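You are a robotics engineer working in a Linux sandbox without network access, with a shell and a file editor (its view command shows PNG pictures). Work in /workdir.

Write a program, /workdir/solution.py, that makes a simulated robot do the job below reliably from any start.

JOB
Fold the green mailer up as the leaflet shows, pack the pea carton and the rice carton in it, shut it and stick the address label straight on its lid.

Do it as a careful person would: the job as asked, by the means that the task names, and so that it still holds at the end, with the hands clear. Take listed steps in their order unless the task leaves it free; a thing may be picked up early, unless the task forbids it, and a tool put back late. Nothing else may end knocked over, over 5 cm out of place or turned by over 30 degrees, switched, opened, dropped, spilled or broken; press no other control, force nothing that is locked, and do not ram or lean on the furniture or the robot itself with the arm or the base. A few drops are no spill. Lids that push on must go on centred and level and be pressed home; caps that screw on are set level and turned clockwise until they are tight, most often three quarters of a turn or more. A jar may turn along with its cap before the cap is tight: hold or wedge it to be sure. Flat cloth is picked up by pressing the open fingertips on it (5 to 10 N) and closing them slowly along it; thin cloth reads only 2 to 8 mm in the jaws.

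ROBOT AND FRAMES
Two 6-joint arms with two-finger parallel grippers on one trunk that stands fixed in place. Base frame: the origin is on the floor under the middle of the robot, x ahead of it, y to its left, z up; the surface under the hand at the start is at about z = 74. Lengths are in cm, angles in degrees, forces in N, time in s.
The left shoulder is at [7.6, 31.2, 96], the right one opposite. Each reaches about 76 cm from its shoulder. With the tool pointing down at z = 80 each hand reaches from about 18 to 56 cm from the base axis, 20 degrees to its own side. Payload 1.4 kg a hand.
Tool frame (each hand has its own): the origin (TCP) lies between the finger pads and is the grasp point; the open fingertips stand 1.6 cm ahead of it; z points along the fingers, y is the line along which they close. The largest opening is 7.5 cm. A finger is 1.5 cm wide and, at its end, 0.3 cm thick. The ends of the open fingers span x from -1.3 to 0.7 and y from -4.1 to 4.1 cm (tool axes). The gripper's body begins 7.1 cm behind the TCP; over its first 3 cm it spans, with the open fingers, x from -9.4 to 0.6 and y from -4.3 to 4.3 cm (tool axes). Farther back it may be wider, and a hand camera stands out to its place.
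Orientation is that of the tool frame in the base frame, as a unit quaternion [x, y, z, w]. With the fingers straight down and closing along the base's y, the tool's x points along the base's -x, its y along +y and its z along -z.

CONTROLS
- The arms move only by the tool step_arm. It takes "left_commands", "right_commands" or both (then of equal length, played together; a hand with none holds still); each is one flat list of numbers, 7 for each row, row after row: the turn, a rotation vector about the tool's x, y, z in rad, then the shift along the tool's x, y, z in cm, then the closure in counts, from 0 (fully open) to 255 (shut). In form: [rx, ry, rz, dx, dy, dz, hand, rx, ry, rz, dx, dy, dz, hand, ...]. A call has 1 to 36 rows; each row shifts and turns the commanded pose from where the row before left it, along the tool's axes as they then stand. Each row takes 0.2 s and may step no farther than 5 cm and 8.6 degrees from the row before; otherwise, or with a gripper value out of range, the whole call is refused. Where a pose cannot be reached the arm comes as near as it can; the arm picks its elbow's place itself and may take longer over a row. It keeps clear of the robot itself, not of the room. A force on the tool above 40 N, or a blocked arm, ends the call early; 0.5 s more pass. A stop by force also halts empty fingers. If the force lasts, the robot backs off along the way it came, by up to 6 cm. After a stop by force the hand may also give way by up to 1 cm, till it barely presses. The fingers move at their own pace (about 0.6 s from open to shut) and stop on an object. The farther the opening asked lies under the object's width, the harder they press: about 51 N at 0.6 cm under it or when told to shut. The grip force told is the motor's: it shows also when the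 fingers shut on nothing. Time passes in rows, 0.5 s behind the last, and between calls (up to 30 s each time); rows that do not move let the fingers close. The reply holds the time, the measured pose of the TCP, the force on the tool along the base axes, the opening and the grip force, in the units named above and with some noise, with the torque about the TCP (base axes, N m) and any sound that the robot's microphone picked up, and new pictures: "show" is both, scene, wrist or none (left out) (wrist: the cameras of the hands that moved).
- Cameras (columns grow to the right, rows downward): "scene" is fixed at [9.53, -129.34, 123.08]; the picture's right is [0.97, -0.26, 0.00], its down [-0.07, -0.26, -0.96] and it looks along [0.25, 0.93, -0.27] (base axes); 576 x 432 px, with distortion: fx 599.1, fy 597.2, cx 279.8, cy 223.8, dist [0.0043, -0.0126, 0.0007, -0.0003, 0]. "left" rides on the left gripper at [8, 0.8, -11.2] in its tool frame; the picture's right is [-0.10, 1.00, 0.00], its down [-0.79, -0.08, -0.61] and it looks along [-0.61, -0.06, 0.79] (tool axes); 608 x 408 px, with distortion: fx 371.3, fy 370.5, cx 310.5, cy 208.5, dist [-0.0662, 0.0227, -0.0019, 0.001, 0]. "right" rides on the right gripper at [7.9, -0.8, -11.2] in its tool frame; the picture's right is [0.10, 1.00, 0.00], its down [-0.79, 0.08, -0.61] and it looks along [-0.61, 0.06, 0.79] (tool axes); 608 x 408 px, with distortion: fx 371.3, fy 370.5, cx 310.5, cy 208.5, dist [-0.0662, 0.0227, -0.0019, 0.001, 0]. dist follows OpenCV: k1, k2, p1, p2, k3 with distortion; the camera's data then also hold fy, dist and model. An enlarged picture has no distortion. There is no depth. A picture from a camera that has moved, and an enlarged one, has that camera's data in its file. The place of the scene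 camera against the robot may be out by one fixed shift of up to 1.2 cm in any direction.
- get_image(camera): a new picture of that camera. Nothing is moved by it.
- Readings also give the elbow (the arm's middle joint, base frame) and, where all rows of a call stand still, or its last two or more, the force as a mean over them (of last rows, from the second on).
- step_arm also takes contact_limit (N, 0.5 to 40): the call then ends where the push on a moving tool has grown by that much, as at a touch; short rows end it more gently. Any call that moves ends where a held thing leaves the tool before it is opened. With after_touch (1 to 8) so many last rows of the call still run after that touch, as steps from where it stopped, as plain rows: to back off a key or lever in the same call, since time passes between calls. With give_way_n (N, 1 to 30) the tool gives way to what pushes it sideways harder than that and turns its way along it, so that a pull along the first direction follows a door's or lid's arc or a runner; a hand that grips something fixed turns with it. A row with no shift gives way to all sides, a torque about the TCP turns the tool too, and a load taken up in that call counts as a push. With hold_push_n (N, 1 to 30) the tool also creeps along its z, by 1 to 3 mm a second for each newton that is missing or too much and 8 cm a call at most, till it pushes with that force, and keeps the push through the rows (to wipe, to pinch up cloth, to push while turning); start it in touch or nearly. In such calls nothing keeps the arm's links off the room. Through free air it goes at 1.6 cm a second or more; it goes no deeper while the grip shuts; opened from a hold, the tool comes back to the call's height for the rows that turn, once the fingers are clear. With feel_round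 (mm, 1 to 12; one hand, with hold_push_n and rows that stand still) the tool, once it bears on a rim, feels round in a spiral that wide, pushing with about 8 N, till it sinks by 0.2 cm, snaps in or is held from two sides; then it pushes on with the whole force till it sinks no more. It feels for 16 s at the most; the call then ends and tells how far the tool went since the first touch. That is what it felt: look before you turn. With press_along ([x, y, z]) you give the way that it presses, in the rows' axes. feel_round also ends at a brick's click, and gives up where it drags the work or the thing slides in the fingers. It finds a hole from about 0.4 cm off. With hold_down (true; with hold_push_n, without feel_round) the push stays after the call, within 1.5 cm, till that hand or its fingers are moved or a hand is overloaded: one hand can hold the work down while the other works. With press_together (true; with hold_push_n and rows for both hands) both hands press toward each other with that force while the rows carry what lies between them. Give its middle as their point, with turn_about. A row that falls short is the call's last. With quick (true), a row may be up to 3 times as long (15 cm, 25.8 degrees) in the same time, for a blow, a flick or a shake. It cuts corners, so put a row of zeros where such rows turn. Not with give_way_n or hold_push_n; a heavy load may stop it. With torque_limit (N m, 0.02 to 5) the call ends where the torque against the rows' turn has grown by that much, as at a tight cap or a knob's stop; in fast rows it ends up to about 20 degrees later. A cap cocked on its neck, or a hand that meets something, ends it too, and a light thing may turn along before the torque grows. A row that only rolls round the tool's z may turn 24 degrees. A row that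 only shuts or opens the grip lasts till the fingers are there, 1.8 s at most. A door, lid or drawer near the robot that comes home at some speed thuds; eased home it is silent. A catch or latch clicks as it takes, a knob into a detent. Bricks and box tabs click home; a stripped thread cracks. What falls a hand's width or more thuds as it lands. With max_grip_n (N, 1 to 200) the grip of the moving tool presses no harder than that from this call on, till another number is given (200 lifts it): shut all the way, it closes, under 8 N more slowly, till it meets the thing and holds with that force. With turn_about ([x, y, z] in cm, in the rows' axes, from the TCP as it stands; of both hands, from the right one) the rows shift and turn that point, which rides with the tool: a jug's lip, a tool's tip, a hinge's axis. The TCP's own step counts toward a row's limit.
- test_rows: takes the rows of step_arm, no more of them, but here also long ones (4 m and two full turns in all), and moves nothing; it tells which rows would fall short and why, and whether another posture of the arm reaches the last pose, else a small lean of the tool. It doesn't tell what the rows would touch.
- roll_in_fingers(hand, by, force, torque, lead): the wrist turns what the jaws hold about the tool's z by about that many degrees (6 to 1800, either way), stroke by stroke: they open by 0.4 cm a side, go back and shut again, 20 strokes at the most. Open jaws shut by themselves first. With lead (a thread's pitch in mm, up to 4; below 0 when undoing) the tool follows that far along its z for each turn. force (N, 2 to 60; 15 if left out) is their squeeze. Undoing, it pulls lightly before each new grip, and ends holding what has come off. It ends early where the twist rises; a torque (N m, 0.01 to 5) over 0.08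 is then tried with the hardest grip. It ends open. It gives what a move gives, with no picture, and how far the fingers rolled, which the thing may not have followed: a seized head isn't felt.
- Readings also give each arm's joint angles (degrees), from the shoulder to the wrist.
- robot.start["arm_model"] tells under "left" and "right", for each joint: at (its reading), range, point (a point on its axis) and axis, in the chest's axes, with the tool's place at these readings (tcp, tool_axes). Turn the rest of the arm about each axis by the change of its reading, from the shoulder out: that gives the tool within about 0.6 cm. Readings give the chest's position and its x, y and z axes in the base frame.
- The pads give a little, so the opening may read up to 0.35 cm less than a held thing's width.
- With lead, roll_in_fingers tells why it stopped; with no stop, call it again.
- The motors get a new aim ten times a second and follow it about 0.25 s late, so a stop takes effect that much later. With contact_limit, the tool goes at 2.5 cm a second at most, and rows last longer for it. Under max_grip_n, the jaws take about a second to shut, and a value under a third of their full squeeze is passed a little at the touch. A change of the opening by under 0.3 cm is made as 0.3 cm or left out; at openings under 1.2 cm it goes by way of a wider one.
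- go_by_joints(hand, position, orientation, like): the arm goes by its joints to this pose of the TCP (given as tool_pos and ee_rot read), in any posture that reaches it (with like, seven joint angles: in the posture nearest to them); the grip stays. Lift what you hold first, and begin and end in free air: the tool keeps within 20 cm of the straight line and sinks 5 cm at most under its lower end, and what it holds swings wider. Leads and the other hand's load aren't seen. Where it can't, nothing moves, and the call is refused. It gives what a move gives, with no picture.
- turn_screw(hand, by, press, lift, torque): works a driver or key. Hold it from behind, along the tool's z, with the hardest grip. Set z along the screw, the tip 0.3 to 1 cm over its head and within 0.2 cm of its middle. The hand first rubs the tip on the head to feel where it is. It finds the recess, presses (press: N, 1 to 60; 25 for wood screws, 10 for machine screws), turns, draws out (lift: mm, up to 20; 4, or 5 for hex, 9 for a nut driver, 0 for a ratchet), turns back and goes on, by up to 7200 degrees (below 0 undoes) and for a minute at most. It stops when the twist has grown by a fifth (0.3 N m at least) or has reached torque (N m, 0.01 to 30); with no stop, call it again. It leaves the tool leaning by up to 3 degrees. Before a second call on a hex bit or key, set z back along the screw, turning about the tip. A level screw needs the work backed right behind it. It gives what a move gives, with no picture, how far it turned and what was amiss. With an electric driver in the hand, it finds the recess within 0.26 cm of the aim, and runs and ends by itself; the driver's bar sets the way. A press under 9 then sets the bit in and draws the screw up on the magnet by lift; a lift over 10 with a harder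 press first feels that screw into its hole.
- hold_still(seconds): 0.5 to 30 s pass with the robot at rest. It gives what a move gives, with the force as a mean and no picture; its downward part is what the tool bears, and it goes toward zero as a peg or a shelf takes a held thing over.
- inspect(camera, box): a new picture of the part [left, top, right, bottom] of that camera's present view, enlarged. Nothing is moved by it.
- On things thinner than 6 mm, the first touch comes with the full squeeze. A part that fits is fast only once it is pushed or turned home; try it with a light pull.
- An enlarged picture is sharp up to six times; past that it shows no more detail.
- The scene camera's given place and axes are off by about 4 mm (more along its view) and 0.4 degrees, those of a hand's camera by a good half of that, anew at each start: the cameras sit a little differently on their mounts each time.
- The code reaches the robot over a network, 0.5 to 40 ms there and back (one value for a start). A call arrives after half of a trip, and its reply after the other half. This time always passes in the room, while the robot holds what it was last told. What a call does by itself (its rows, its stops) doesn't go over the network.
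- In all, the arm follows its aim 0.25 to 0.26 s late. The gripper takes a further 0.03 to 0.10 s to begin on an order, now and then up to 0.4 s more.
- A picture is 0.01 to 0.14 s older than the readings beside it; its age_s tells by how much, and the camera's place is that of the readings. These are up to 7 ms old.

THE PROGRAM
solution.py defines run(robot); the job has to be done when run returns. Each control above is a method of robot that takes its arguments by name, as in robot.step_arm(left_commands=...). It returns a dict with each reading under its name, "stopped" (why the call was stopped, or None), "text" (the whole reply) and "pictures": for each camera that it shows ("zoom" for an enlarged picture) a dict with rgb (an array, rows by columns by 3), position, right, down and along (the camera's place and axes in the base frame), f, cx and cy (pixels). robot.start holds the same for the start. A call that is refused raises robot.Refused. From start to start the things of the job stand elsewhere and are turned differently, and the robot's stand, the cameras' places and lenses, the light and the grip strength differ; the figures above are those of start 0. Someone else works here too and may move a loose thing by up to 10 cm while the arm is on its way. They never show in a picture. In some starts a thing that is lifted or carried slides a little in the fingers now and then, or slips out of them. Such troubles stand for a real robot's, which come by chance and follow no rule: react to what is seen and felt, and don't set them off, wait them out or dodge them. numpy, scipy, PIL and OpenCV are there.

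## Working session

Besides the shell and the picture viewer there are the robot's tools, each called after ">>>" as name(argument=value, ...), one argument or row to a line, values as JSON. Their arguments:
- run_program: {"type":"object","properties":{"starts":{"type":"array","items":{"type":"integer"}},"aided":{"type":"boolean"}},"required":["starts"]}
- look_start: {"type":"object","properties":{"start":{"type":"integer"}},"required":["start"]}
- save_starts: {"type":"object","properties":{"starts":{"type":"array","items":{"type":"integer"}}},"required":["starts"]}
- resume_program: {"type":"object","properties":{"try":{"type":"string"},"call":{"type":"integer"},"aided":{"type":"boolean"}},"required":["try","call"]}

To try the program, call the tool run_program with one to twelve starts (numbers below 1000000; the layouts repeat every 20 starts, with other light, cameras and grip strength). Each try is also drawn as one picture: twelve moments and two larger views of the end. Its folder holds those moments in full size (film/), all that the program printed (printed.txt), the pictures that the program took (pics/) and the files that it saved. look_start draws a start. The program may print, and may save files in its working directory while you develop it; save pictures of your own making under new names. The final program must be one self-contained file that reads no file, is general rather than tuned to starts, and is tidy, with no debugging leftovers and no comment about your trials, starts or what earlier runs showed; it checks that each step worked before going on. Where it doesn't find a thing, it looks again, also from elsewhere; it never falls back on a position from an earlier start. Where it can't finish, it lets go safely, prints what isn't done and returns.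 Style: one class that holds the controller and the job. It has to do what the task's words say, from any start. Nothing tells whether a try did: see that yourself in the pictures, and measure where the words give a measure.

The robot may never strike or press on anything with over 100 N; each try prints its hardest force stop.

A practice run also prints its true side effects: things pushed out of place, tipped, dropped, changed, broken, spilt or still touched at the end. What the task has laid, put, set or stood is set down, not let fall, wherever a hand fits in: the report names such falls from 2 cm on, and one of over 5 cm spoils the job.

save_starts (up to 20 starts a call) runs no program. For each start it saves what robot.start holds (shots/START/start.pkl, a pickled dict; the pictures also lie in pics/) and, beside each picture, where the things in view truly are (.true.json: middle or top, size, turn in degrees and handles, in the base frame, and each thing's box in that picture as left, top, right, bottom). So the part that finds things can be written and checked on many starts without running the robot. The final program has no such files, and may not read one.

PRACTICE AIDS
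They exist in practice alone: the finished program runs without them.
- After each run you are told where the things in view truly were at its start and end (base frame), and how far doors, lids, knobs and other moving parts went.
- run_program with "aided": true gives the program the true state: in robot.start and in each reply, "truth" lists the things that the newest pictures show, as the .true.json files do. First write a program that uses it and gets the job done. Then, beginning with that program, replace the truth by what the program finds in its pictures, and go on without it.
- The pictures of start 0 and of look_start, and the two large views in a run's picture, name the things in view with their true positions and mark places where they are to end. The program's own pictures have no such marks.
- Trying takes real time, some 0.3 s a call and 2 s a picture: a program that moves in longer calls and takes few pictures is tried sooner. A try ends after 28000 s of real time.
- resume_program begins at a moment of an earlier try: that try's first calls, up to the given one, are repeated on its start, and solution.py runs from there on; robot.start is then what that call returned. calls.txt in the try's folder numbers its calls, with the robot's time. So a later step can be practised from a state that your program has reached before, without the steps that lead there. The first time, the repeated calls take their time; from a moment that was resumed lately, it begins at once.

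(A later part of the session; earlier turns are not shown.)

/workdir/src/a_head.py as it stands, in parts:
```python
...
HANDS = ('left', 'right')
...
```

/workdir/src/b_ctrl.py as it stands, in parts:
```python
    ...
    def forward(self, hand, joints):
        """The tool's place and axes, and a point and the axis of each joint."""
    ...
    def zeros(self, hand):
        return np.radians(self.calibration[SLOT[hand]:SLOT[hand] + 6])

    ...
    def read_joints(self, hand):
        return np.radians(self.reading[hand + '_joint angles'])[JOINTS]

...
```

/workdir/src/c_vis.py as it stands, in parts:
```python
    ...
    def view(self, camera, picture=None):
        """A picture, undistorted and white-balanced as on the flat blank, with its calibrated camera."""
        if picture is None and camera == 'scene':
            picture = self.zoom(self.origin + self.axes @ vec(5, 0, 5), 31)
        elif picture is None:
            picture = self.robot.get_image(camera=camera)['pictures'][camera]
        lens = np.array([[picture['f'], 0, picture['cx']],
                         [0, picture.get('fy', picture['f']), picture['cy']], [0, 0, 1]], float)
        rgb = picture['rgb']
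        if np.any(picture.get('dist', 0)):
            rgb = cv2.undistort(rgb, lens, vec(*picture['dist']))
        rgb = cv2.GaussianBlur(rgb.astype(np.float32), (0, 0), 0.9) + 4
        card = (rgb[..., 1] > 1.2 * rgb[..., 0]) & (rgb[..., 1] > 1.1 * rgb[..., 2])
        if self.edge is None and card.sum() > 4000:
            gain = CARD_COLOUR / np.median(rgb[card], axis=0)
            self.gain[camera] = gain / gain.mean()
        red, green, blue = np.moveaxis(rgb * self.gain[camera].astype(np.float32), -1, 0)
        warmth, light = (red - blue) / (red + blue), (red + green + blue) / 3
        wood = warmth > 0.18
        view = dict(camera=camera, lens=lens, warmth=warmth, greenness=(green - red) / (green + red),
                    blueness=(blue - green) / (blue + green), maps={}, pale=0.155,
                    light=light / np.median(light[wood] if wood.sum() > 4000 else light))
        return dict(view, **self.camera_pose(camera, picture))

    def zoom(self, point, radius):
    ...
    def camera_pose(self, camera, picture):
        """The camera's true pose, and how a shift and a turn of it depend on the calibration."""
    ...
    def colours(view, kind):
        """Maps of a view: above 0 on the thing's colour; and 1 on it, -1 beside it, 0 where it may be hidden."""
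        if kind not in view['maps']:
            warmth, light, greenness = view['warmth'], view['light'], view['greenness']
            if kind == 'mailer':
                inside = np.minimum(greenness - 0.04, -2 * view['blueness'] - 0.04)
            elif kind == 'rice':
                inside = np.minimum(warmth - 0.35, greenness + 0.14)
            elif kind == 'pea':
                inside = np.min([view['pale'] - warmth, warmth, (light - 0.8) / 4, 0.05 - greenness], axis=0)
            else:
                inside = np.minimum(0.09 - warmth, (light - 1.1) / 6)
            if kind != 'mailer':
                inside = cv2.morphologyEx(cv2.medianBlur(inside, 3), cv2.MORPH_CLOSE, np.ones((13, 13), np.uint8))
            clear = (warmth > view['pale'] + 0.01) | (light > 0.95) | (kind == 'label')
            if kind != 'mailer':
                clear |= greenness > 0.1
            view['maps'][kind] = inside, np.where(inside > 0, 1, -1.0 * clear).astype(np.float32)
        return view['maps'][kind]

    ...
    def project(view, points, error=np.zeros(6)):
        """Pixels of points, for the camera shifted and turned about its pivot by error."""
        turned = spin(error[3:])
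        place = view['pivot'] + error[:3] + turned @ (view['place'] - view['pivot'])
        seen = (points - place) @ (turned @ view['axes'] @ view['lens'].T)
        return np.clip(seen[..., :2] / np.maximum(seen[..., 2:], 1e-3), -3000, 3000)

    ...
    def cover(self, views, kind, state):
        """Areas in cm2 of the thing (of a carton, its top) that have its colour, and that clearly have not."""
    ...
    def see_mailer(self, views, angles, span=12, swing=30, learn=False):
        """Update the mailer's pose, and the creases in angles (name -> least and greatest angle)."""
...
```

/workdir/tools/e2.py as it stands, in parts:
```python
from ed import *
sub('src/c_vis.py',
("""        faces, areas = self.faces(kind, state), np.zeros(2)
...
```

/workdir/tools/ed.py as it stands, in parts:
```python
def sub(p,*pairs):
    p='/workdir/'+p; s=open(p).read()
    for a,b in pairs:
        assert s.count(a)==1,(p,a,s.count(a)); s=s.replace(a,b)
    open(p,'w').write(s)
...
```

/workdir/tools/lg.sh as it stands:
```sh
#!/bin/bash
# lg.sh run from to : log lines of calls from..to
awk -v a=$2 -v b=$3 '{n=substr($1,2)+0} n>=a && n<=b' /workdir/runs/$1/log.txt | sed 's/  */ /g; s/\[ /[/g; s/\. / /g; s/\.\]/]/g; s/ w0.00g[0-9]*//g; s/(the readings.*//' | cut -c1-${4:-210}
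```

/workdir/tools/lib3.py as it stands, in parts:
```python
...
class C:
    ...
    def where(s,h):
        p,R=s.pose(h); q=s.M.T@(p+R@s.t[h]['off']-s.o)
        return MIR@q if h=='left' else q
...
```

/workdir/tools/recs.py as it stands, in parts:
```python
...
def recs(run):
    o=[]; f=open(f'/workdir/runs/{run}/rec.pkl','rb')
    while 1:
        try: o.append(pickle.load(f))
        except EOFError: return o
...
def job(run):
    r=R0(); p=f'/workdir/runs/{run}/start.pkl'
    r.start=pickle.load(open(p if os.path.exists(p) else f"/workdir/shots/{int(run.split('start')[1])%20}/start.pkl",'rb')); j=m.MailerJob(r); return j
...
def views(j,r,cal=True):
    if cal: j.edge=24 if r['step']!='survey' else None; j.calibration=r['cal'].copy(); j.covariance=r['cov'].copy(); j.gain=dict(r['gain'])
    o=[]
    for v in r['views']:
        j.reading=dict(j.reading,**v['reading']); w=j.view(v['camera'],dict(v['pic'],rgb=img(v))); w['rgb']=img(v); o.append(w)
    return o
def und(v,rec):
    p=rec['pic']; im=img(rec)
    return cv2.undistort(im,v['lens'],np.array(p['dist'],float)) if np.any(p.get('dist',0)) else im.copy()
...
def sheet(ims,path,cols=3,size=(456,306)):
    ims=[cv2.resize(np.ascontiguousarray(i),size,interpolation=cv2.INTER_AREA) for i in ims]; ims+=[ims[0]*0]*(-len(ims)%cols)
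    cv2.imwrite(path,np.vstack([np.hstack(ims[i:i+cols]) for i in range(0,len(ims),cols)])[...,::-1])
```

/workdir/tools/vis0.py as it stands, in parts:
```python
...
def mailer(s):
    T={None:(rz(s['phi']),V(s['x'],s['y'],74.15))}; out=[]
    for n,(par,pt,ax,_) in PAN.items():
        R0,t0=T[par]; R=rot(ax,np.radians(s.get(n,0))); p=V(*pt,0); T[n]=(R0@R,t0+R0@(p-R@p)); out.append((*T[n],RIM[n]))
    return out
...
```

```bash
cd /workdir; tools/lg.sh 094_start114 272 392 200
```

```text
[272] DONE pack p fw=90? bw=90? lbe=90 lfe=90 lw=90 lt=89 li=90 rbe=90 rfe=90 rw=90 rt=91 ri=88 rG=-6 | 40.2 3.2 3
[272] STEP 9 pack r 0 t 637.5 real 1344
[273] pack L[-2.8 -26 19 ] d[0.2 0 -0 ] F[-6 -1 -3] w7.45g0 a0 R[-4 -25.3 17 ] d[-0 -0.3 -0 ] F[4 1 0] w7.25g0 a0 >> pea [40.6, -0.3, 75.7]-178.0/0
[274] look_down_at L[-4.5 0.2 21.7] d[0 0.2 -0.1] F[-1 -2 -1] w7.45g0 a0 
[275] THING rice err [0.04 0.05 0.07] 0.5 true [35.1, 46.8, 76.3] 150.0 0 {}
[276] pick_carton L[-1.5 0 6.9] d[0 0 -0.1] F[0 1 2] w7.45g0 a1 
[277] THING rice err [0.21 0.03 0.03] -0.2 true [35.1, 46.8, 76.3] 150.0 0 {}
[278] pick_carton L[-0.9 -0.1 1.9] d[0.1 -0.1 -0.1] F[-1 0 2] w7.45g0 a0 
[279] pick_carton L[-0.9 0.1 1.8] d[0.1 0.1 -0.2] F[1 0 1] w5.38g26 a0 
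[280] pick_carton L[-1.9 -0 10.2] d[0.1 -0 -0.3] F[2 -1 -2] w5.38g25 a1 
[281] pack L[-1.1 -3.9 10.5] d[0.1 0 -0 ] F[-5 -5 -2] w5.38g25 a0 
[284] THING rice err [0.34 0.13 -0.17] 1.3 true [39.8, 7.1, 83.4] -178.0 0 {'pitch': np.float64(2.5), 'roll': np.float64(-2.8)}
[284] doubt {'x': np.float64(0.19), 'y': np.float64(0.16), 'z': np.float64(0.11), 'yaw': np.float64(0.99), 'pitch': np.float64(1.06), 'roll': np.float64(1.34)} 105
[285] pack L[-1.2 -4.1 2.7] d[-0.7 -0.2 -0.2] F[-2 -2 3] w5.38g25 a2 >> rice[39.8, 7.1, 83.4]-178.0/0
[286] pack L[-1.2 -3.7 9.7] d[0.2 0.2 0 ] F[0 -1 -2] w6.55g0 a0 
[287] pack L[-1.2 -3.6 17 ] d[0.1 0.1 -0 ] F[-2 -2 -2] w7.45g0 a0 
[288] park.both L[-2.9 -18.9 19.1] d[0.1 0.1 0.1] F[1 1 -2] w7.45g0 a0 R[-2.9 -19.3 19 ] d[0.1 -0.3 0 ] F[-4 -2 -3] w7.25g0 a1 
[291] LOOK False err 0.38 0.00 -0.7 b=0 || true fw=90? bw=90? lbe=90? lfe=90 lw=90 lt=89 li=90 rbe=90? rfe=90 rw=90 rt=91 ri=88 rG=-6 | 40.2 3.2 3
[292] look.both L[-7.8 -15.9 26.1] d[0.2 0.1 0.1] F[-2 -1 -2] w7.45g0 a0 R[-8 -16.2 25.9] d[-0 -0.2 -0.1] F[-2 -1 -2] w7.25g0 a1 >> rice[39.8, 7.3, 75.7]-178.0/0
[295] LOOK True err 0.24 -0.04 -0.4 b=0 || true fw=90 bw=90? lbe=90? lfe=90 lw=90 lt=89 li=90 rbe=90? rfe=90? rw=90 rt=91 ri=88 rG=-6 | 40.2 3.2 3
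[296] DONE pack r fw=90 bw=90? lbe=90? lfe=90 lw=90 lt=89 li=90 rbe=90? rfe=90? rw=90 rt=91 ri=88 rG=-6 | 40.2 3.2 3
[296] STEP 10 crease_wings 0 t 672.6 real 1400
[297] crease_wings.both L[6.2 -11.1 12.3] d[0 0.2 -0.2] F[-1 0 1] w0.20g52 a0 R[6 -11.6 12.7] d[-0.1 -0.3 0.2] F[-1 -1 2] w0.20g52 a0 
[298] crease_wings.both L[4.2 -9.9 12.3] d[-0.1 0 -0.2] F[3 1 0] w0.20g52 a1 R[3.8 -10 12.8] d[-0.4 -0 0.3] F[-2 -1 4] w0.20g52 a1 
[299] crease_wings L[4.4 -10.1 12.4] d[0.1 -0 -0.1] F[3 2 -2] w0.20g52 a0 R[4 -10.2 12.8] d[-0.3 -0.1 0.3] F[-1 -1 4] w0.20g52 a1 
[300] crease_wings L[4.3 -10.1 12.2] d[0 -0.1 -0.3] F[-1 1 1] w0.20g52 a0 R[4.4 -10.1 12.9] d[0.1 -0 0.4] F[1 2 3] w0.20g53 a1 
[301] crease_wings.both L[0.7 -12.4 16.7] d[0.1 0.1 0.1] F[3 2 0] w4.02g0 a0 R[0.6 -12.8 16.6] d[0.1 -0.3 0.1] F[4 3 0] w4.02g0 a1 
[302] park.both L[-2.9 -18.9 19 ] d[0.1 0.1 0 ] F[-4 -2 -2] w7.49g0 a0 R[-2.9 -19.4 18.9] d[0.1 -0.4 -0.1] F[-5 -3 -2] w7.49g0 a0 
[305] LOOK False err -0.16 0.06 -1.4 lG=54 rG=54 b=0 || true fw=90? bw=90? lbe=90 lfe=90 lw=90 lt=89 li=90 lG=53 rbe=90 rfe=90 rw=90 rt=91 ri=88 rG=53 | 40.6 3.1 4
[306] look.both L[-7.8 -15.9 26.1] d[0.2 0.1 0.1] F[-2 -1 -2] w7.49g0 a0 R[-8 -16.3 25.7] d[0 -0.3 -0.3] F[-2 -2 -2] w7.49g0 a1 >> x=40.6 yaw=4 rG=53 lG=53
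[309] LOOK True err 0.07 0.01 0.5 lG=54 rG=55 b=0 || true fw=90 bw=90? lbe=90? lfe=90 lw=90 lt=89 li=90 lG=53 rbe=90? rfe=90? rw=90 rt=91 ri=88 rG=53 | 40.6 3.1 4
[309] DONE crease_wings fw=90 bw=90? lbe=90? lfe=90 lw=90 lt=89 li=90 lG=53 rbe=90? rfe=90? rw=90 rt=91 ri=88 rG=53 | 40.6 3.1 4
[309] STEP 11 fold_wing r 0 t 702.0 real 1459
[310] hold_carton L[-3 -6.1 13.1] d[0 0.1 0.1] F[-5 -5 0] a0 R[0.1 -24.3 16.9] d[0.1 -0.3 -0.1] F[-3 1 -1] w3.98g0 a0 
[311] hold_carton.press L[-1.9 -3.2 5.3] d[0.1 0.2 0.2] F[0 -1 2] a0 
[312] hold_carton.press L[-2.3 -3.5 3 ] d[-0.3 -0.1 -0.1] F[-3 -1 18] a1 
[313] fold_wing R[4.9 -6.4 13 ] d[-0 -0.1 0.3] F[-6 -3 0] w1.29g1 a1 >> rG=159
[315] fold_wing R[3 -15.8 12.7] d[0 -0.4 -0 ] F[-5 2 0] w5.30g0 a1 >> rG=90
[316] fold_wing L[-2 -3.4 12.8] d[0.2 0.1 0.2] F[-2 -1 -2] a0 
[317] park.both L[-2.7 -18.9 19.2] d[0.3 0.1 0.2] F[1 2 -2] w7.49g0 a0 R[-3 -19.4 19 ] d[0 -0.4 -0 ] F[3 1 -1] w7.49g0 a1 
[320] LOOK False err 0.07 0.01 0.5 rG=90 b=0 || true fw=90? bw=90? lbe=90? lfe=90 lw=90 lt=89 li=90 lG=53 rbe=90 rfe=90 rw=90 rt=91 ri=88 rG=90 | 40.6 3.1 4
[321] look.both L[-7.9 -15.9 26.1] d[0.1 0.1 0.1] F[-4 -1 -2] w7.49g0 a0 R[-8 -16.3 25.8] d[0 -0.3 -0.2] F[-1 -2 -2] w7.49g0 a1 
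[324] LOOK True err 0.13 -0.00 0.5 rG=93 b=0 || true fw=90 bw=90? lbe=90? lfe=90 lw=90 lt=89 li=90 lG=53 rbe=90? rfe=90 rw=90 rt=91 ri=88 rG=90 | 40.6 3.1 4
[325] see_wings L[-3.9 -24.9 17.1] d[0.1 0.1 0.1] F[1 1 0] w7.49g0 a0 R[-4.1 -2 23 ] d[-0.1 -0 0 ] F[-3 -4 -2] w7.49g0 a0 
[326] LOOK True err 0.22 0.12 0.2 lid=-2 lG=51 rG=91 b=0 || true fw=90 bw=90? lbe=90? lfe=90? lw=90 lt=89 li=90 lG=53 rbe=90? rfe=90? rw=90 rt=91 ri=88 rG=90 | 40.6 3.1 4
[327] see_wings R[-5 -15.2 20.8] d[-0 -0.2 -0.2] F[3 1 0] w7.49g0 a0 
[327] DONE fold_wing r fw=90 bw=90? lbe=90? lfe=90? lw=90 lt=89 li=90 lG=53 rbe=90? rfe=90? rw=90 rt=91 ri=88 rG=90 | 40.6 3.1 4
[327] STEP 12 fold_wing l 0 t 736.6 real 1523
[328] hold_carton L[0.2 -24 17.1] d[0.2 -0 0.1] F[-3 1 -1] w4.02g0 a0 R[-2.9 -6.4 12.9] d[0.1 -0.2 -0.1] F[-4 -2 0] a0 
[329] hold_carton.press R[-2 -3.8 4.9] d[0 -0.4 -0.2] F[0 -1 3] a1 
[330] hold_carton.press R[-2.2 -3.9 3.3] d[-0.2 -0.5 0.2] F[-4 -3 21] a1 
[331] fold_wing L[4.8 -5.9 13 ] d[-0.1 0.4 0.3] F[-7 -2 0] w1.36g1 a1 >> lG=162 pea [41.2, -0.3, 75.7]-176.0/0
[333] fold_wing L[3.3 -15.6 12.9] d[0.3 -0.1 0.2] F[4 -2 1] w5.23g0 a0 >> lG=92
[334] fold_wing R[-1.9 -4 12.6] d[0.2 -0.2 0 ] F[0 -1 -3] a1 
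[335] park.both L[-2.7 -18.9 19.3] d[0.3 0.1 0.3] F[-1 -1 -2] w7.49g0 a0 R[-3 -19.1 19.1] d[0 -0.1 0.1] F[-4 -1 -3] w7.49g0 a1 
[338] LOOK False err 0.22 0.12 0.2 lG=90 b=0 || true fw=90? bw=90? lbe=90? lfe=90 lw=90 lt=89 li=90 lG=92 rbe=90 rfe=90 rw=90 rt=91 ri=88 rG=90 | 40.6 3.1 4
[339] look.both L[-7.8 -15.9 26.2] d[0.2 0.1 0.2] F[-3 0 -2] w7.49g0 a0 R[-8 -16.2 25.8] d[-0 -0.2 -0.2] F[0 0 -2] w7.49g0 a1 
[342] LOOK True err 0.09 -0.01 0.6 lG=92 b=0 || true fw=90 bw=90? lbe=90? lfe=90 lw=90 lt=89 li=90 lG=92 rbe=90? rfe=90 rw=90 rt=91 ri=88 rG=90 | 40.6 3.1 4
[343] see_wings L[-3.8 -1.8 23.1] d[0.2 0.2 0.1] F[0 -2 -1] w7.49g0 a0 R[-3.8 -25.3 17 ] d[0.2 -0.3 0 ] F[3 1 0] w7.49g0 a0 
[344] LOOK True err -0.16 -0.18 1.4 lid=-3 lG=93 rG=92 b=0 || true fw=90 bw=90? lbe=90? lfe=90? lw=90? lt=89 li=90? lG=92 rbe=90? rfe=90? rw=90 rt=91 ri=88 rG=90 | 40.6 3.1 4
[345] see_wings L[-4.9 -14.8 21.2] d[0.1 0.2 0.2] F[5 4 2] w7.49g0 a0 
[345] DONE fold_wing l fw=90? bw=90? lbe=90? lfe=90? lw=90 lt=89 li=90 lG=92 rbe=90? rfe=90? rw=90 rt=91 ri=88? rG=90 | 40.6 3.1 4
[345] STEP 13 crease_flap 0 t 769.0 real 1578
[346] hold_carton L[2.1 -22 21 ] d[0.1 -0 0 ] F[-3 1 -1] w4.99g0 a0 R[-3 -6.5 12.9] d[0 -0.3 -0.1] F[-3 -3 -2] a0 
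[347] hold_carton.press R[-1.9 -3.8 5.2] d[0.1 -0.4 0.1] F[0 -1 2] a1 
[348] hold_carton.press R[-2.2 -3.9 3.3] d[-0.2 -0.5 0.2] F[-3 -2 21] a1 
[349] crease_flap L[6.6 -5.9 20.4] d[0.4 0.3 0.1] F[-2 -2 0] w0.23g52 a1 
[350] crease_flap L[9.5 -6.2 16.7] d[0.1 0 0.2] F[-2 -2 9] w0.20g52 a0 >> lid=-21 tf=103
[352] crease_flap L[3 -6 19] d[0.1 0.2 0.1] F[1 -1 0] w0.20g52 a1 >> lid=3 tf=53
[353] crease_flap L[3.5 -12.1 19.4] d[0.1 0.1 0.3] F[3 2 -2] w3.00g0 a0 >> lid=-3
[354] crease_flap R[-1.8 -4.1 12.5] d[0.2 -0.3 -0.1] F[3 3 -2] a1 
[355] park.both L[-2.9 -18.9 19.1] d[0.1 0.1 0.1] F[-5 -3 -2] w7.49g0 a0 R[-2.9 -19.4 18.9] d[0.1 -0.4 -0.1] F[-1 0 -2] w7.45g0 a0 
[358] LOOK False err -0.26 -0.28 1.4 tf=54 lid=-3 lG=93 rG=92 b=0 || true fw=90? bw=91? lid=-3? tf=55 lbe=90? lfe=90 lw=90 lt=89 li=90 lG=92 rbe=90 rfe=90 rw=90 rt=91 ri=88 rG=90 | 40.7 3.2 4
[359] look.both L[-7.9 -15.8 26 ] d[0.1 0.2 0 ] F[-1 -2 -2] w7.49g0 a0 R[-7.9 -16.3 25.7] d[0.1 -0.3 -0.3] F[3 1 -1] w7.45g0 a1 
[362] LOOK False err -0.26 -0.28 1.4 tf=54 lid=-3 lG=93 rG=92 b=0 || true fw=90 bw=91? lid=-3 tf=55 lbe=90? lfe=90 lw=90 lt=89 li=90 lG=92 rbe=90? rfe=90 rw=90 rt=91 ri=88 rG=90 | 40.7 3.2 4
[363] look.both L[2.3 -21.9 28.1] d[0.3 0.1 0.1] F[-4 -1 -3] w7.49g0 a0 R[1.9 -22.4 28 ] d[-0.1 -0.4 0 ] F[-4 0 -3] w7.45g0 a0 
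[366] LOOK False err -0.26 -0.28 1.4 tf=54 lid=-3 lG=93 rG=92 b=0 || true fw=90? bw=91? lid=-3 tf=55 lbe=90? lfe=90 lw=90 lt=89 li=90 lG=92 rbe=90? rfe=90 rw=90 rt=91 ri=88 rG=90 | 40.7 3.2 4
[369] LOOK False err -0.26 -0.28 1.4 tf=54 lid=-3 lG=93 rG=92 b=0 || true fw=90? bw=91? lid=-3 tf=55 lbe=90? lfe=90 lw=90 lt=89 li=90 lG=92 rbe=90? rfe=90 rw=90 rt=91 ri=88 rG=90 | 40.7 3.2 4
[369] RAISED the mailer is not to be seen
[371] retreat L[1.7 -21.8 33.7] d[0.1 0.1 0.2] F[1 0 0] w7.49g0 a6 R[1.3 -22.7 33.6] d[0.1 -0.3 0.1] F[3 1 2] w7.45g0 a8 
[372] park.both L[-2.9 -18.7 19 ] d[0.1 0.3 -0 ] F[4 1 2] w7.49g0 a0 R[-2.8 -19.3 18.9] d[0.2 -0.3 -0.1] F[7 3 2] w7.45g0 a0 
[373] park.both L[-2.9 -18.7 19 ] d[0.1 0.3 -0 ] F[3 1 2] w7.49g0 a0 R[-2.9 -19.3 18.8] d[0.1 -0.3 -0.2] F[3 0 1] w7.45g0 a1 
[376] LOOK False err -0.26 -0.28 1.4 tf=54 lid=-3 lG=93 rG=92 b=0 || true fw=90? bw=91? lid=-3? tf=55 lbe=90? lfe=90 lw=90 lt=89 li=90 lG=92 rbe=90? rfe=90 rw=90 rt=91 ri=88 rG=90 | 40.7 3.2 4
[377] look.both L[-7.9 -15.8 26 ] d[0.1 0.2 0 ] F[-1 -1 -1] w7.49g0 a0 R[-8 -16.2 25.7] d[0 -0.2 -0.3] F[0 -1 -2] w7.45g0 a1 
[380] LOOK False err -0.26 -0.28 1.4 tf=54 lid=-3 lG=93 rG=92 b=0 || true fw=90 bw=91? lid=-3 tf=55 lbe=90? lfe=90 lw=90 lt=89 li=90 lG=92 rbe=90? rfe=90 rw=90 rt=91 ri=88 rG=90 | 40.7 3.2 4
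[381] look.both L[2.3 -21.9 28.1] d[0.3 0.1 0.1] F[0 0 0] w7.49g0 a0 R[1.9 -22.3 28.1] d[-0.1 -0.3 0.1] F[-4 0 -4] w7.45g0 a0 
[384] LOOK False err -0.26 -0.28 1.4 tf=54 lid=-3 lG=93 rG=92 b=0 || true fw=90? bw=91? lid=-3 tf=55 lbe=90? lfe=90 lw=90 lt=89 li=90 lG=92 rbe=90? rfe=90 rw=90 rt=91 ri=88 rG=90 | 40.7 3.2 4
[387] LOOK False err -0.26 -0.28 1.4 tf=54 lid=-3 lG=93 rG=92 b=0 || true fw=90? bw=91? lid=-3 tf=55 lbe=90? lfe=90 lw=90 lt=89 li=90 lG=92 rbe=90? rfe=90 rw=90 rt=91 ri=88 rG=90 | 40.7 3.2 4
[388] retreat L[1.9 -21.5 33.7] d[0.3 0.4 0.1] F[-4 -2 -4] w7.49g0 a6 R[1.6 -22.6 33.3] d[0.4 -0.3 -0.2] F[1 -1 0] w7.45g0 a8 
[389] park.both L[-3 -18.9 19.2] d[-0 0.1 0.2] F[3 0 1] w7.49g0 a0 R[-2.8 -19.2 18.8] d[0.2 -0.2 -0.2] F[7 2 2] w7.45g0 a1 
[389] END 823.0
```

```bash
cd /workdir/tools; cat recs.py; cat see.py; python3 see.py 094_start114 291 358 362
```

```text
import sys,pickle,glob,types,re,os; sys.path.insert(0,'/workdir/tools')
import numpy as np, cv2
np.set_printoptions(precision=2,suppress=True,linewidth=200)
m=types.ModuleType('sol'); exec(''.join(open(f).read() for f in sorted(glob.glob('/workdir/src/[a-e]_*.py'))),m.__dict__)
def recs(run):
    o=[]; f=open(f'/workdir/runs/{run}/rec.pkl','rb')
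    while 1:
        try: o.append(pickle.load(f))
        except EOFError: return o
class R0: 
    class Refused(Exception): pass
def job(run):
    r=R0(); p=f'/workdir/runs/{run}/start.pkl'
    r.start=pickle.load(open(p if os.path.exists(p) else f"/workdir/shots/{int(run.split('start')[1])%20}/start.pkl",'rb')); j=m.MailerJob(r); return j
def img(v): return cv2.imdecode(v['jpg'],1)[...,::-1]
def views(j,r,cal=True):
    if cal: j.edge=24 if r['step']!='survey' else None; j.calibration=r['cal'].copy(); j.covariance=r['cov'].copy(); j.gain=dict(r['gain'])
    o=[]
    for v in r['views']:
        j.reading=dict(j.reading,**v['reading']); w=j.view(v['camera'],dict(v['pic'],rgb=img(v))); w['rgb']=img(v); o.append(w)
    return o
def und(v,rec):
    p=rec['pic']; im=img(rec)
    return cv2.undistort(im,v['lens'],np.array(p['dist'],float)) if np.any(p.get('dist',0)) else im.copy()
def draw(j,v,rec,kind,state,col=(255,0,255),im=None):
    im=und(v,rec) if im is None else im
    for a,o,f in j.faces(kind,state): cv2.polylines(im,[j.project(v,f[0]@a.T+o).astype('i4')],True,col,1)
    return im
def sheet(ims,path,cols=3,size=(456,306)):
    ims=[cv2.resize(np.ascontiguousarray(i),size,interpolation=cv2.INTER_AREA) for i in ims]; ims+=[ims[0]*0]*(-len(ims)%cols)
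    cv2.imwrite(path,np.vstack([np.hstack(ims[i:i+cols]) for i in range(0,len(ims),cols)])[...,::-1])
import sys; sys.path.insert(0,'/workdir/tools')
from recs import *
run=sys.argv[1]; ns=[int(a) for a in sys.argv[2:]]; ims=[]; j=job(run)
for r in recs(run):
    if r['n'] in ns:
        v=views(j,r)
        for w,q in zip(v,r['views']):
            im=und(w,q)
            if r['what']=='thing':
                k=r['kind']; e=j.colours(w,k)[1]; im[e>0]=(im[e>0]*0.7+np.array([0,0,70])).astype('u1'); draw(j,w,None,k,r['guess'],(255,0,0),im)
                s,d,a=j.fit(v,k,r['guess'],dict(x=3,y=3,yaw=15,z=.1)); draw(j,w,None,k,s,(0,255,0),im); print(r['n'],a,d,j.cover(v,k,s))
            if r['what']=='held':
                k=r['kind']; e=j.colours(w,k)[1]; im[e>0]=(im[e>0]*0.7+np.array([0,0,70])).astype('u1'); draw(j,w,None,k,r['guess'],(255,0,0),im)
                s,d,a=j.fit(v,k,r['guess'],r['free']); draw(j,w,None,k,s,(0,255,0),im); print(r['n'],a,d,j.cover(v,k,s))
            im=(255*(im/255.)**.8).astype('u1'); cv2.putText(im,f"{r['n']} {q['camera']}",(5,25),0,.8,(255,255,0),2); ims.append(im)
sheet(ims,'/tmp/a.jpg',3,(500,340))
```

View /tmp/a.jpg

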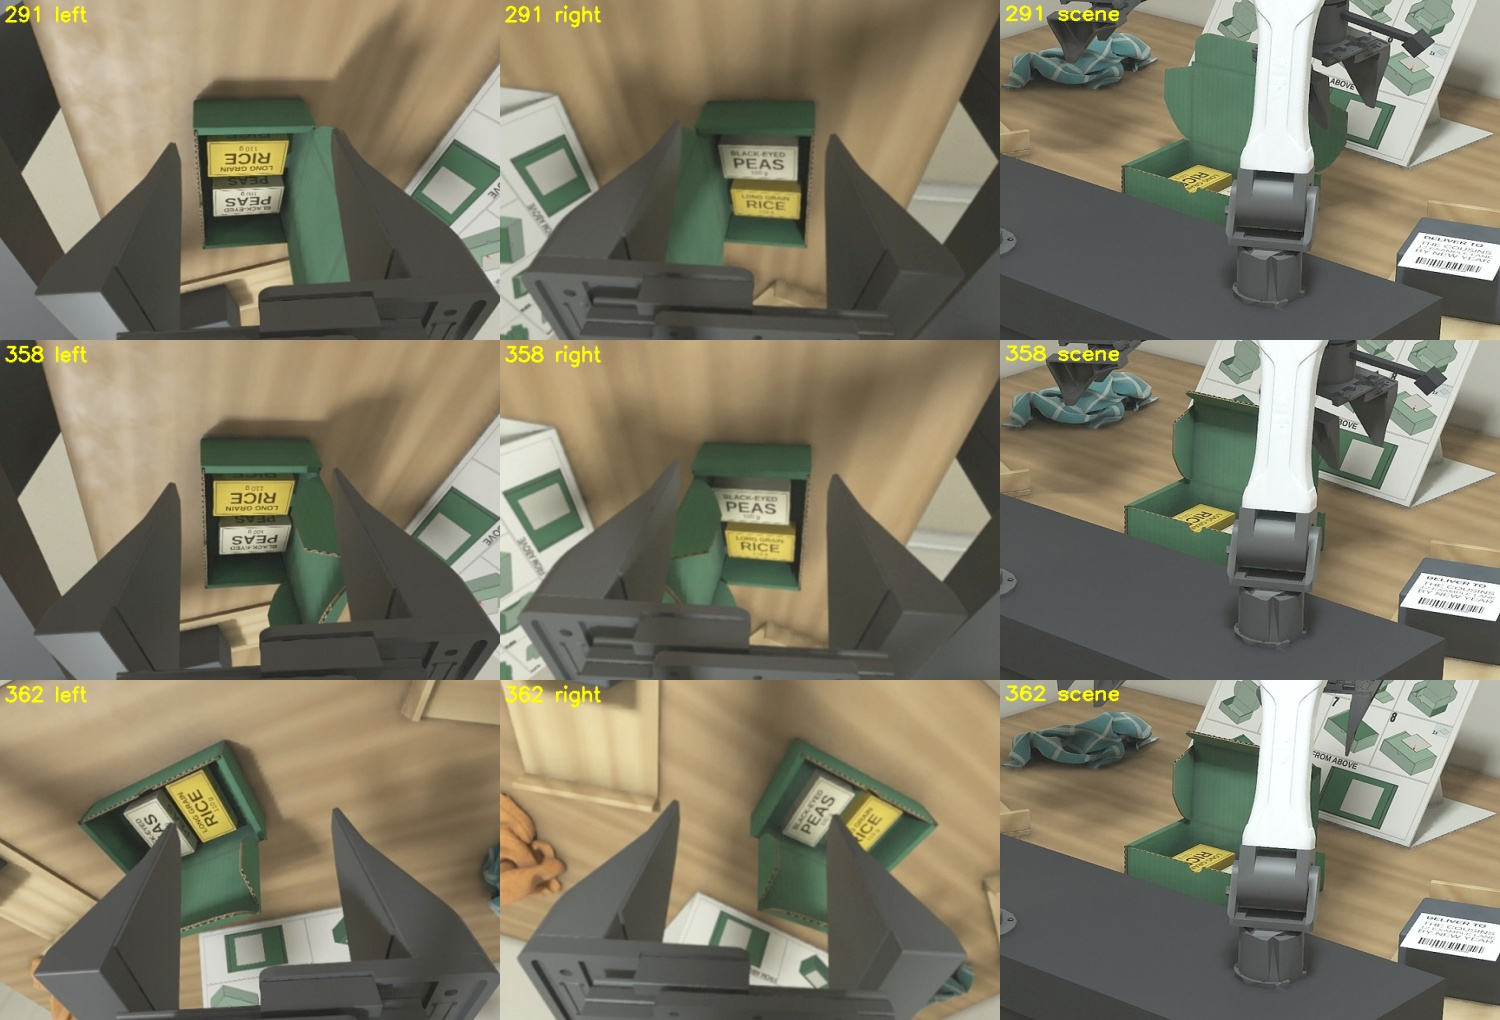

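```bash
cd /workdir/tools; cat ed.py; python3 - <<'E'
from ed import *
sub('src/c_vis.py',
("""        return dict(view, **self.camera_pose(camera, picture))
""","""        view.update(self.camera_pose(camera, picture))
        return dict(view, hidden=self.behind_arms(view))

    def behind_arms(self, view):
        \"\"\"Where the links of the arms cover the scene camera's picture.\"\"\"
        mask = np.zeros(view['light'].shape, np.uint8)
        for hand in HANDS if view['camera'] == 'scene' else ():
            joints = self.forward(hand, self.read_joints(hand))[2]
            pixels = self.project(view, joints).astype(np.int32)
            thickness = 10 * view['lens'][0, 0] / np.linalg.norm(joints[2] - view['place'])
            cv2.polylines(mask, [pixels], False, 1, int(thickness))
        return mask > 0
"""),
("""            view['maps'][kind] = inside, np.where(inside > 0, 1, -1.0 * clear).astype(np.float32)
""","""            view['maps'][kind] = inside, np.where(inside > 0, 1, -1.0 * (clear & ~view['hidden'])).astype(np.float32)
"""))
E
cat > /tmp/t1.py <<'E'
import sys; sys.path.insert(0,'/workdir/tools')
from recs import *
ims=[]
for run,ns in (('094_start114',(291,358,362,366)),('094_start105',(185,367)),('094_start109',(293,322)),('094_start102',(332,))):
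  j=job(run)
  for r in recs(run):
    if r['n'] in ns and r['what']=='mailer':
        v=views(j,r); j.mailer=dict(r['before']); ok=j.see_mailer(v,r['angles'],*r['a'],**r['k'])
        print(run,r['n'],ok,[j.cover([w],'mailer',j.mailer).round(0) for w in v],{k:round(j.mailer[k]) for k in r['angles']})
        w=v[-1]; im=und(w,r['views'][-1]); im[w['hidden']]=(im[w['hidden']]*0.7+np.array([70,0,0])).astype('u1'); ims.append(im)
sheet(ims,'/tmp/a.jpg',3,(400,300))
E
python3 /tmp/t1.py
```

```text
def sub(p,*pairs):
    p='/workdir/'+p; s=open(p).read()
    for a,b in pairs:
        assert s.count(a)==1,(p,a,s.count(a)); s=s.replace(a,b)
    open(p,'w').write(s)
def cut(p,a,b,new):
    p='/workdir/'+p; s=open(p).read(); i=s.index(a); k=s.index(b,i) if b else len(s); open(p,'w').write(s[:i]+new+s[k:])
094_start114 291 True [array([276., 101.]), array([248., 101.]), array([278.,  17.])] {}
094_start114 358 True [array([263., 103.]), array([235., 100.]), array([223.,  16.])] {'flap': 55, 'lid': 0, 'left wing': 92, 'right wing': 93}
094_start114 362 True [array([276., 107.]), array([268.,  93.]), array([231.,  18.])] {'flap': 57, 'lid': -1, 'left wing': 92, 'right wing': 95}
094_start114 366 True [array([216., 109.]), array([204.,  79.]), array([230.,  18.])] {'flap': 57, 'lid': -1, 'left wing': 92, 'right wing': 97}
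094_start105 185 True [array([445.,   4.]), array([634.,  15.]), array([398.,   2.])] {'left wall': 59, 'left top': 88, 'left inner': 100}
094_start105 367 True [array([269.,   8.]), array([255.,   9.]), array([264.,   1.])] {'flap': 70, 'lid': 1, 'left wing': 79, 'right wing': 97}
094_start109 293 True [array([274.,   6.]), array([263.,   8.]), array([191.,   2.])] {'flap': 56, 'lid': -1, 'left wing': 89, 'right wing': 91}
094_start109 322 True [array([278.,   1.]), array([291.,   2.]), array([164.,   1.])] {'lid': 87, 'flap': 88}
094_start102 332 True [array([255.,   4.]), array([261.,   9.]), array([312.,   2.])] {'flap': 55, 'lid': -1, 'left wing': 91, 'right wing': 72}
```

View /tmp/a.jpg

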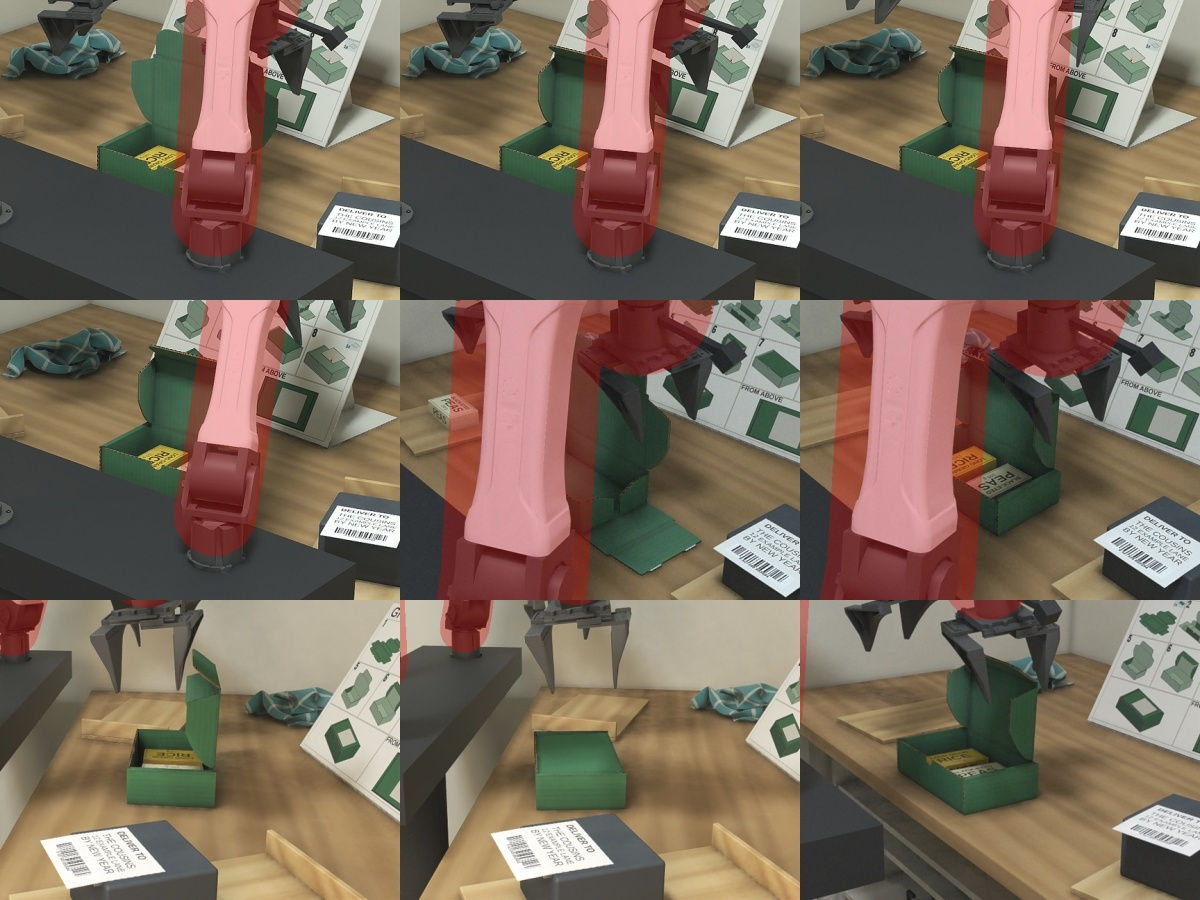

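```bash
cd /workdir/tools; python3 - <<'E'
import sys; sys.path.insert(0,'/workdir/tools')
from recs import *
for r in recs('094_start114'):
    if r['n']==291: print({k:round(float(v)) for k,v in r['before'].items()})
E
cd ..; tools/lg.sh 077_start105 1 999 200 | grep -E "shut_lid" | head -12; tools/lg.sh 077_start108 1 999 200 | grep -E "shut_lid" | head -12; tools/lg.sh 077_start111 1 999 200 | grep -E "shut_lid" | head -12;  tools/lg.sh 084_start105 1 999 200 | grep -E "shut_lid" | head -12
```

```text
{'x': 41, 'y': 3, 'z': 0, 'yaw': 2, 'base': 0, 'front': 90, 'back': 90, 'left front ear': 90, 'right front ear': 90, 'left back ear': 90, 'right back ear': 90, 'left wing': 3, 'left wall': 89, 'left top': 64, 'left inner': 92, 'right wall': 90, 'right top': 57, 'right inner': 33}
[310] STEP 14 shut_lid 0 t 663.6 real 970
[311] shut_lid L[2.1 -2.1 17.2] d[-0.1 -0.1 -0.3] F[-4 -2 3] w4.03g0 a0 R[-3.9 -24.9 17 ] d[0.1 0.1 0 ] F[3 1 0] w7.49g0 a0
[313] shut_lid L[-5 -2.4 4.8] d[-0.2 -0.4 -0.4] F[-1 -1 7] w3.46g0 a1
[314] shut_lid R[-3.2 -6.7 6.9] d[-0.7 -0.4 -0.7] F[2 1 1] a2
[315] shut_lid L[-3.9 -25.2 17.2] d[0.1 -0.2 0.2] F[-6 0 -2] w7.49g0 a1
[316] shut_lid R[-3.5 -6.8 5.8] d[-0.7 -0.5 0.2] F[-2 -3 23] a2
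[317] shut_lid R[-3.4 -6.7 12.8] d[0.1 0.1 0.1] F[-1 -2 -2] a0
[323] FAILED shut_lid fw=91? bw=89? tf=49 lbe=90? lfe=90 lw=90 lt=86 li=93 lG=92 rbe=90 rfe=90? rw=90 rt=80 ri=99 rG=92 | 45.0 -0.4 -6
[323] STEP 14 shut_lid 1 t 689.8 real 1019
[324] shut_lid L[2.3 -2.6 15.6] d[0.1 -0.6 -1.8] F[2 1 1] w4.00g0 a2 R[-3.9 -25.1 17.1] d[0.1 -0.1 0.1] F[3 1 1] w7.46g0 a0
[325] shut_lid L[-3.6 -2 6.4] d[1.2 -0 1.2] F[-2 -2 9] w3.36g0 a3
[326] shut_lid R[-3.2 -6.8 6.7] d[-0.7 -0.5 -0.9] F[-1 -1 2] a2
[331] STEP 14 shut_lid 0 t 702.6 real 1031
[332] shut_lid L[2.2 -1.9 17.4] d[0 0.1 -0.1] F[4 3 6] w4.03g0 a0 R[-4.1 -25.1 16.9] d[-0.1 -0.1 -0.1] F[4 1 0] w7.49g0 a0
[333] shut_lid L[-0.2 -1.1 10 ] d[4.6 0.9 4.8] F[3 -5 13] w3.57g9 a13
[334] shut_lid R[-2.3 -9.6 11.9] d[0.2 -3.3 4.3] F[-6 -13 26] a6
[335] shut_lid L[-3.9 -25 16.8] d[0.1 0 -0.2] F[-6 -1 -2] w7.49g0 a0
[336] shut_lid R[-4 -6.8 5.4] d[-1.2 -0.5 -0.2] F[-2 -2 21] a3
[337] shut_lid R[-4.1 -6.7 12.8] d[-0 0.1 0.1] F[0 0 -2] a1
[341] FAILED shut_lid fw=89? bw=90? lid=14 tf=86 lbe=90 lfe=90 lw=90 lt=85 li=94 lG=75 rbe=90? rfe=90 rw=90? rt=93 ri=99? rG=80 | 39.8 7.7 26
[341] STEP 14 shut_lid 1 t 725.6 real 1072
[342] shut_lid L[1.1 -2.7 16.8] d[-1.1 -0.7 -0.7] F[-2 -1 6] w4.03g1 a3 R[-4 -25.1 17.1] d[-0 -0.1 0.1] F[-5 1 -1] w7.49g0 a0
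[343] shut_lid L[-1.2 -0.9 9.3] d[3.6 1.1 4.2] F[2 -5 18] w3.61g10 a12
[344] shut_lid R[-1.3 -10.7 11.1] d[1.2 -4.4 3.5] F[-2 -12 20] a7
[300] STEP 14 shut_lid 0 t 608.5 real 847
[301] shut_lid L[-4.1 -25.1 17 ] d[-0.1 -0.1 0 ] F[2 3 0] w7.50g0 a1 R[2 -2.1 17.1] d[-0.2 -0.1 -0.4] F[4 0 6] w3.97g0 a1
[303] shut_lid R[-4 -2 5.6] d[0.9 0 0.5] F[1 -1 5] w3.37g0 a2
[304] shut_lid L[-2.8 -6.6 7.9] d[-0.3 -0.3 0.3] F[0 -1 9] a1
[305] shut_lid R[-4.1 -25 17.3] d[-0.1 -0 0.3] F[-5 4 -3] w7.50g0 a1
[306] shut_lid L[-3.5 -7.3 5.2] d[-0.7 -1 -0.4] F[-1 -2 19] a3
[307] shut_lid L[-3.5 -7.1 12.7] d[0 0.2 0.1] F[-1 -1 -3] a0
[313] DONE shut_lid fw=89? bw=89? tf=56? lbe=90 lfe=90 lw=90 lt=86 li=94 lG=92 rbe=90? rfe=90 rw=90 rt=80 ri=99 rG=91 | 44.5 -9.7 8
[4] STEP 14 shut_lid 0 t 666.1 real 3
[5] shut_lid L[0 -14 25.1] d[0 0 0.1] F[-4 0 -2] w4.03g0 a0 R[-3.9 -24.9 17 ] d[0.1 0.1 0 ] F[5 2 1] w7.49g0 a0 >> x=43.0 yaw=-4 rG=92 lG=92 rt=80 lt=86 rw=90 lfe=90 rfe=90 lw=90 ri=99 li=93 tf=53
[7] shut_lid L[3.2 -1.9 22.7] d[-0.3 0.1 -0.3] F[-4 -2 -1] w4.03g0 a1 
[9] shut_lid L[3.5 -1.9 20.7] d[-0 0.1 1.2] F[-2 -2 -1] w4.03g0 a2 >> bw=91 lbe=90
[11] shut_lid L[2.8 -2 18.4] d[-0.2 -0 -0.1] F[2 0 3] w4.03g0 a1 >> tf=81
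[13] shut_lid L[2.2 -2.1 17.2] d[-0 -0.1 -0.3] F[5 2 6] w4.06g0 a1 >> tf=100 lid=5
[15] shut_lid L[-0.4 -2.1 15.8] d[-0.9 -0.1 -0.6] F[9 3 5] w4.06g0 a3 >> lid=19 fw=90
[17] shut_lid L[-3 -2.2 13.4] d[-1.5 -0.2 -1.3] F[4 2 5] w4.06g1 a4 >> lid=36
[20] shut_lid L[-3.3 -2.2 12.5] d[-0.7 -0.2 -0.3] F[-2 1 8] w3.58g3 a2 
[23] shut_lid L[-3.8 -2.1 10.6] d[-0.4 -0.1 -0.4] F[-1 2 7] w3.26g4 a1 
[25] shut_lid L[-4.1 -2.2 8.8] d[-0.1 -0.2 -0.5] F[2 2 1] w3.39g4 a1 >> x=44.2 tf=105 lid=63 pea [44.1, -3.6, 75.7]175.0/0 rice[44.2, 4.3, 75.7]175.0/0
[27] shut_lid L[-4.6 -2.1 7.1] d[-0 -0.1 -0.4] F[2 2 2] w3.36g2 a1 >> lid=71
```

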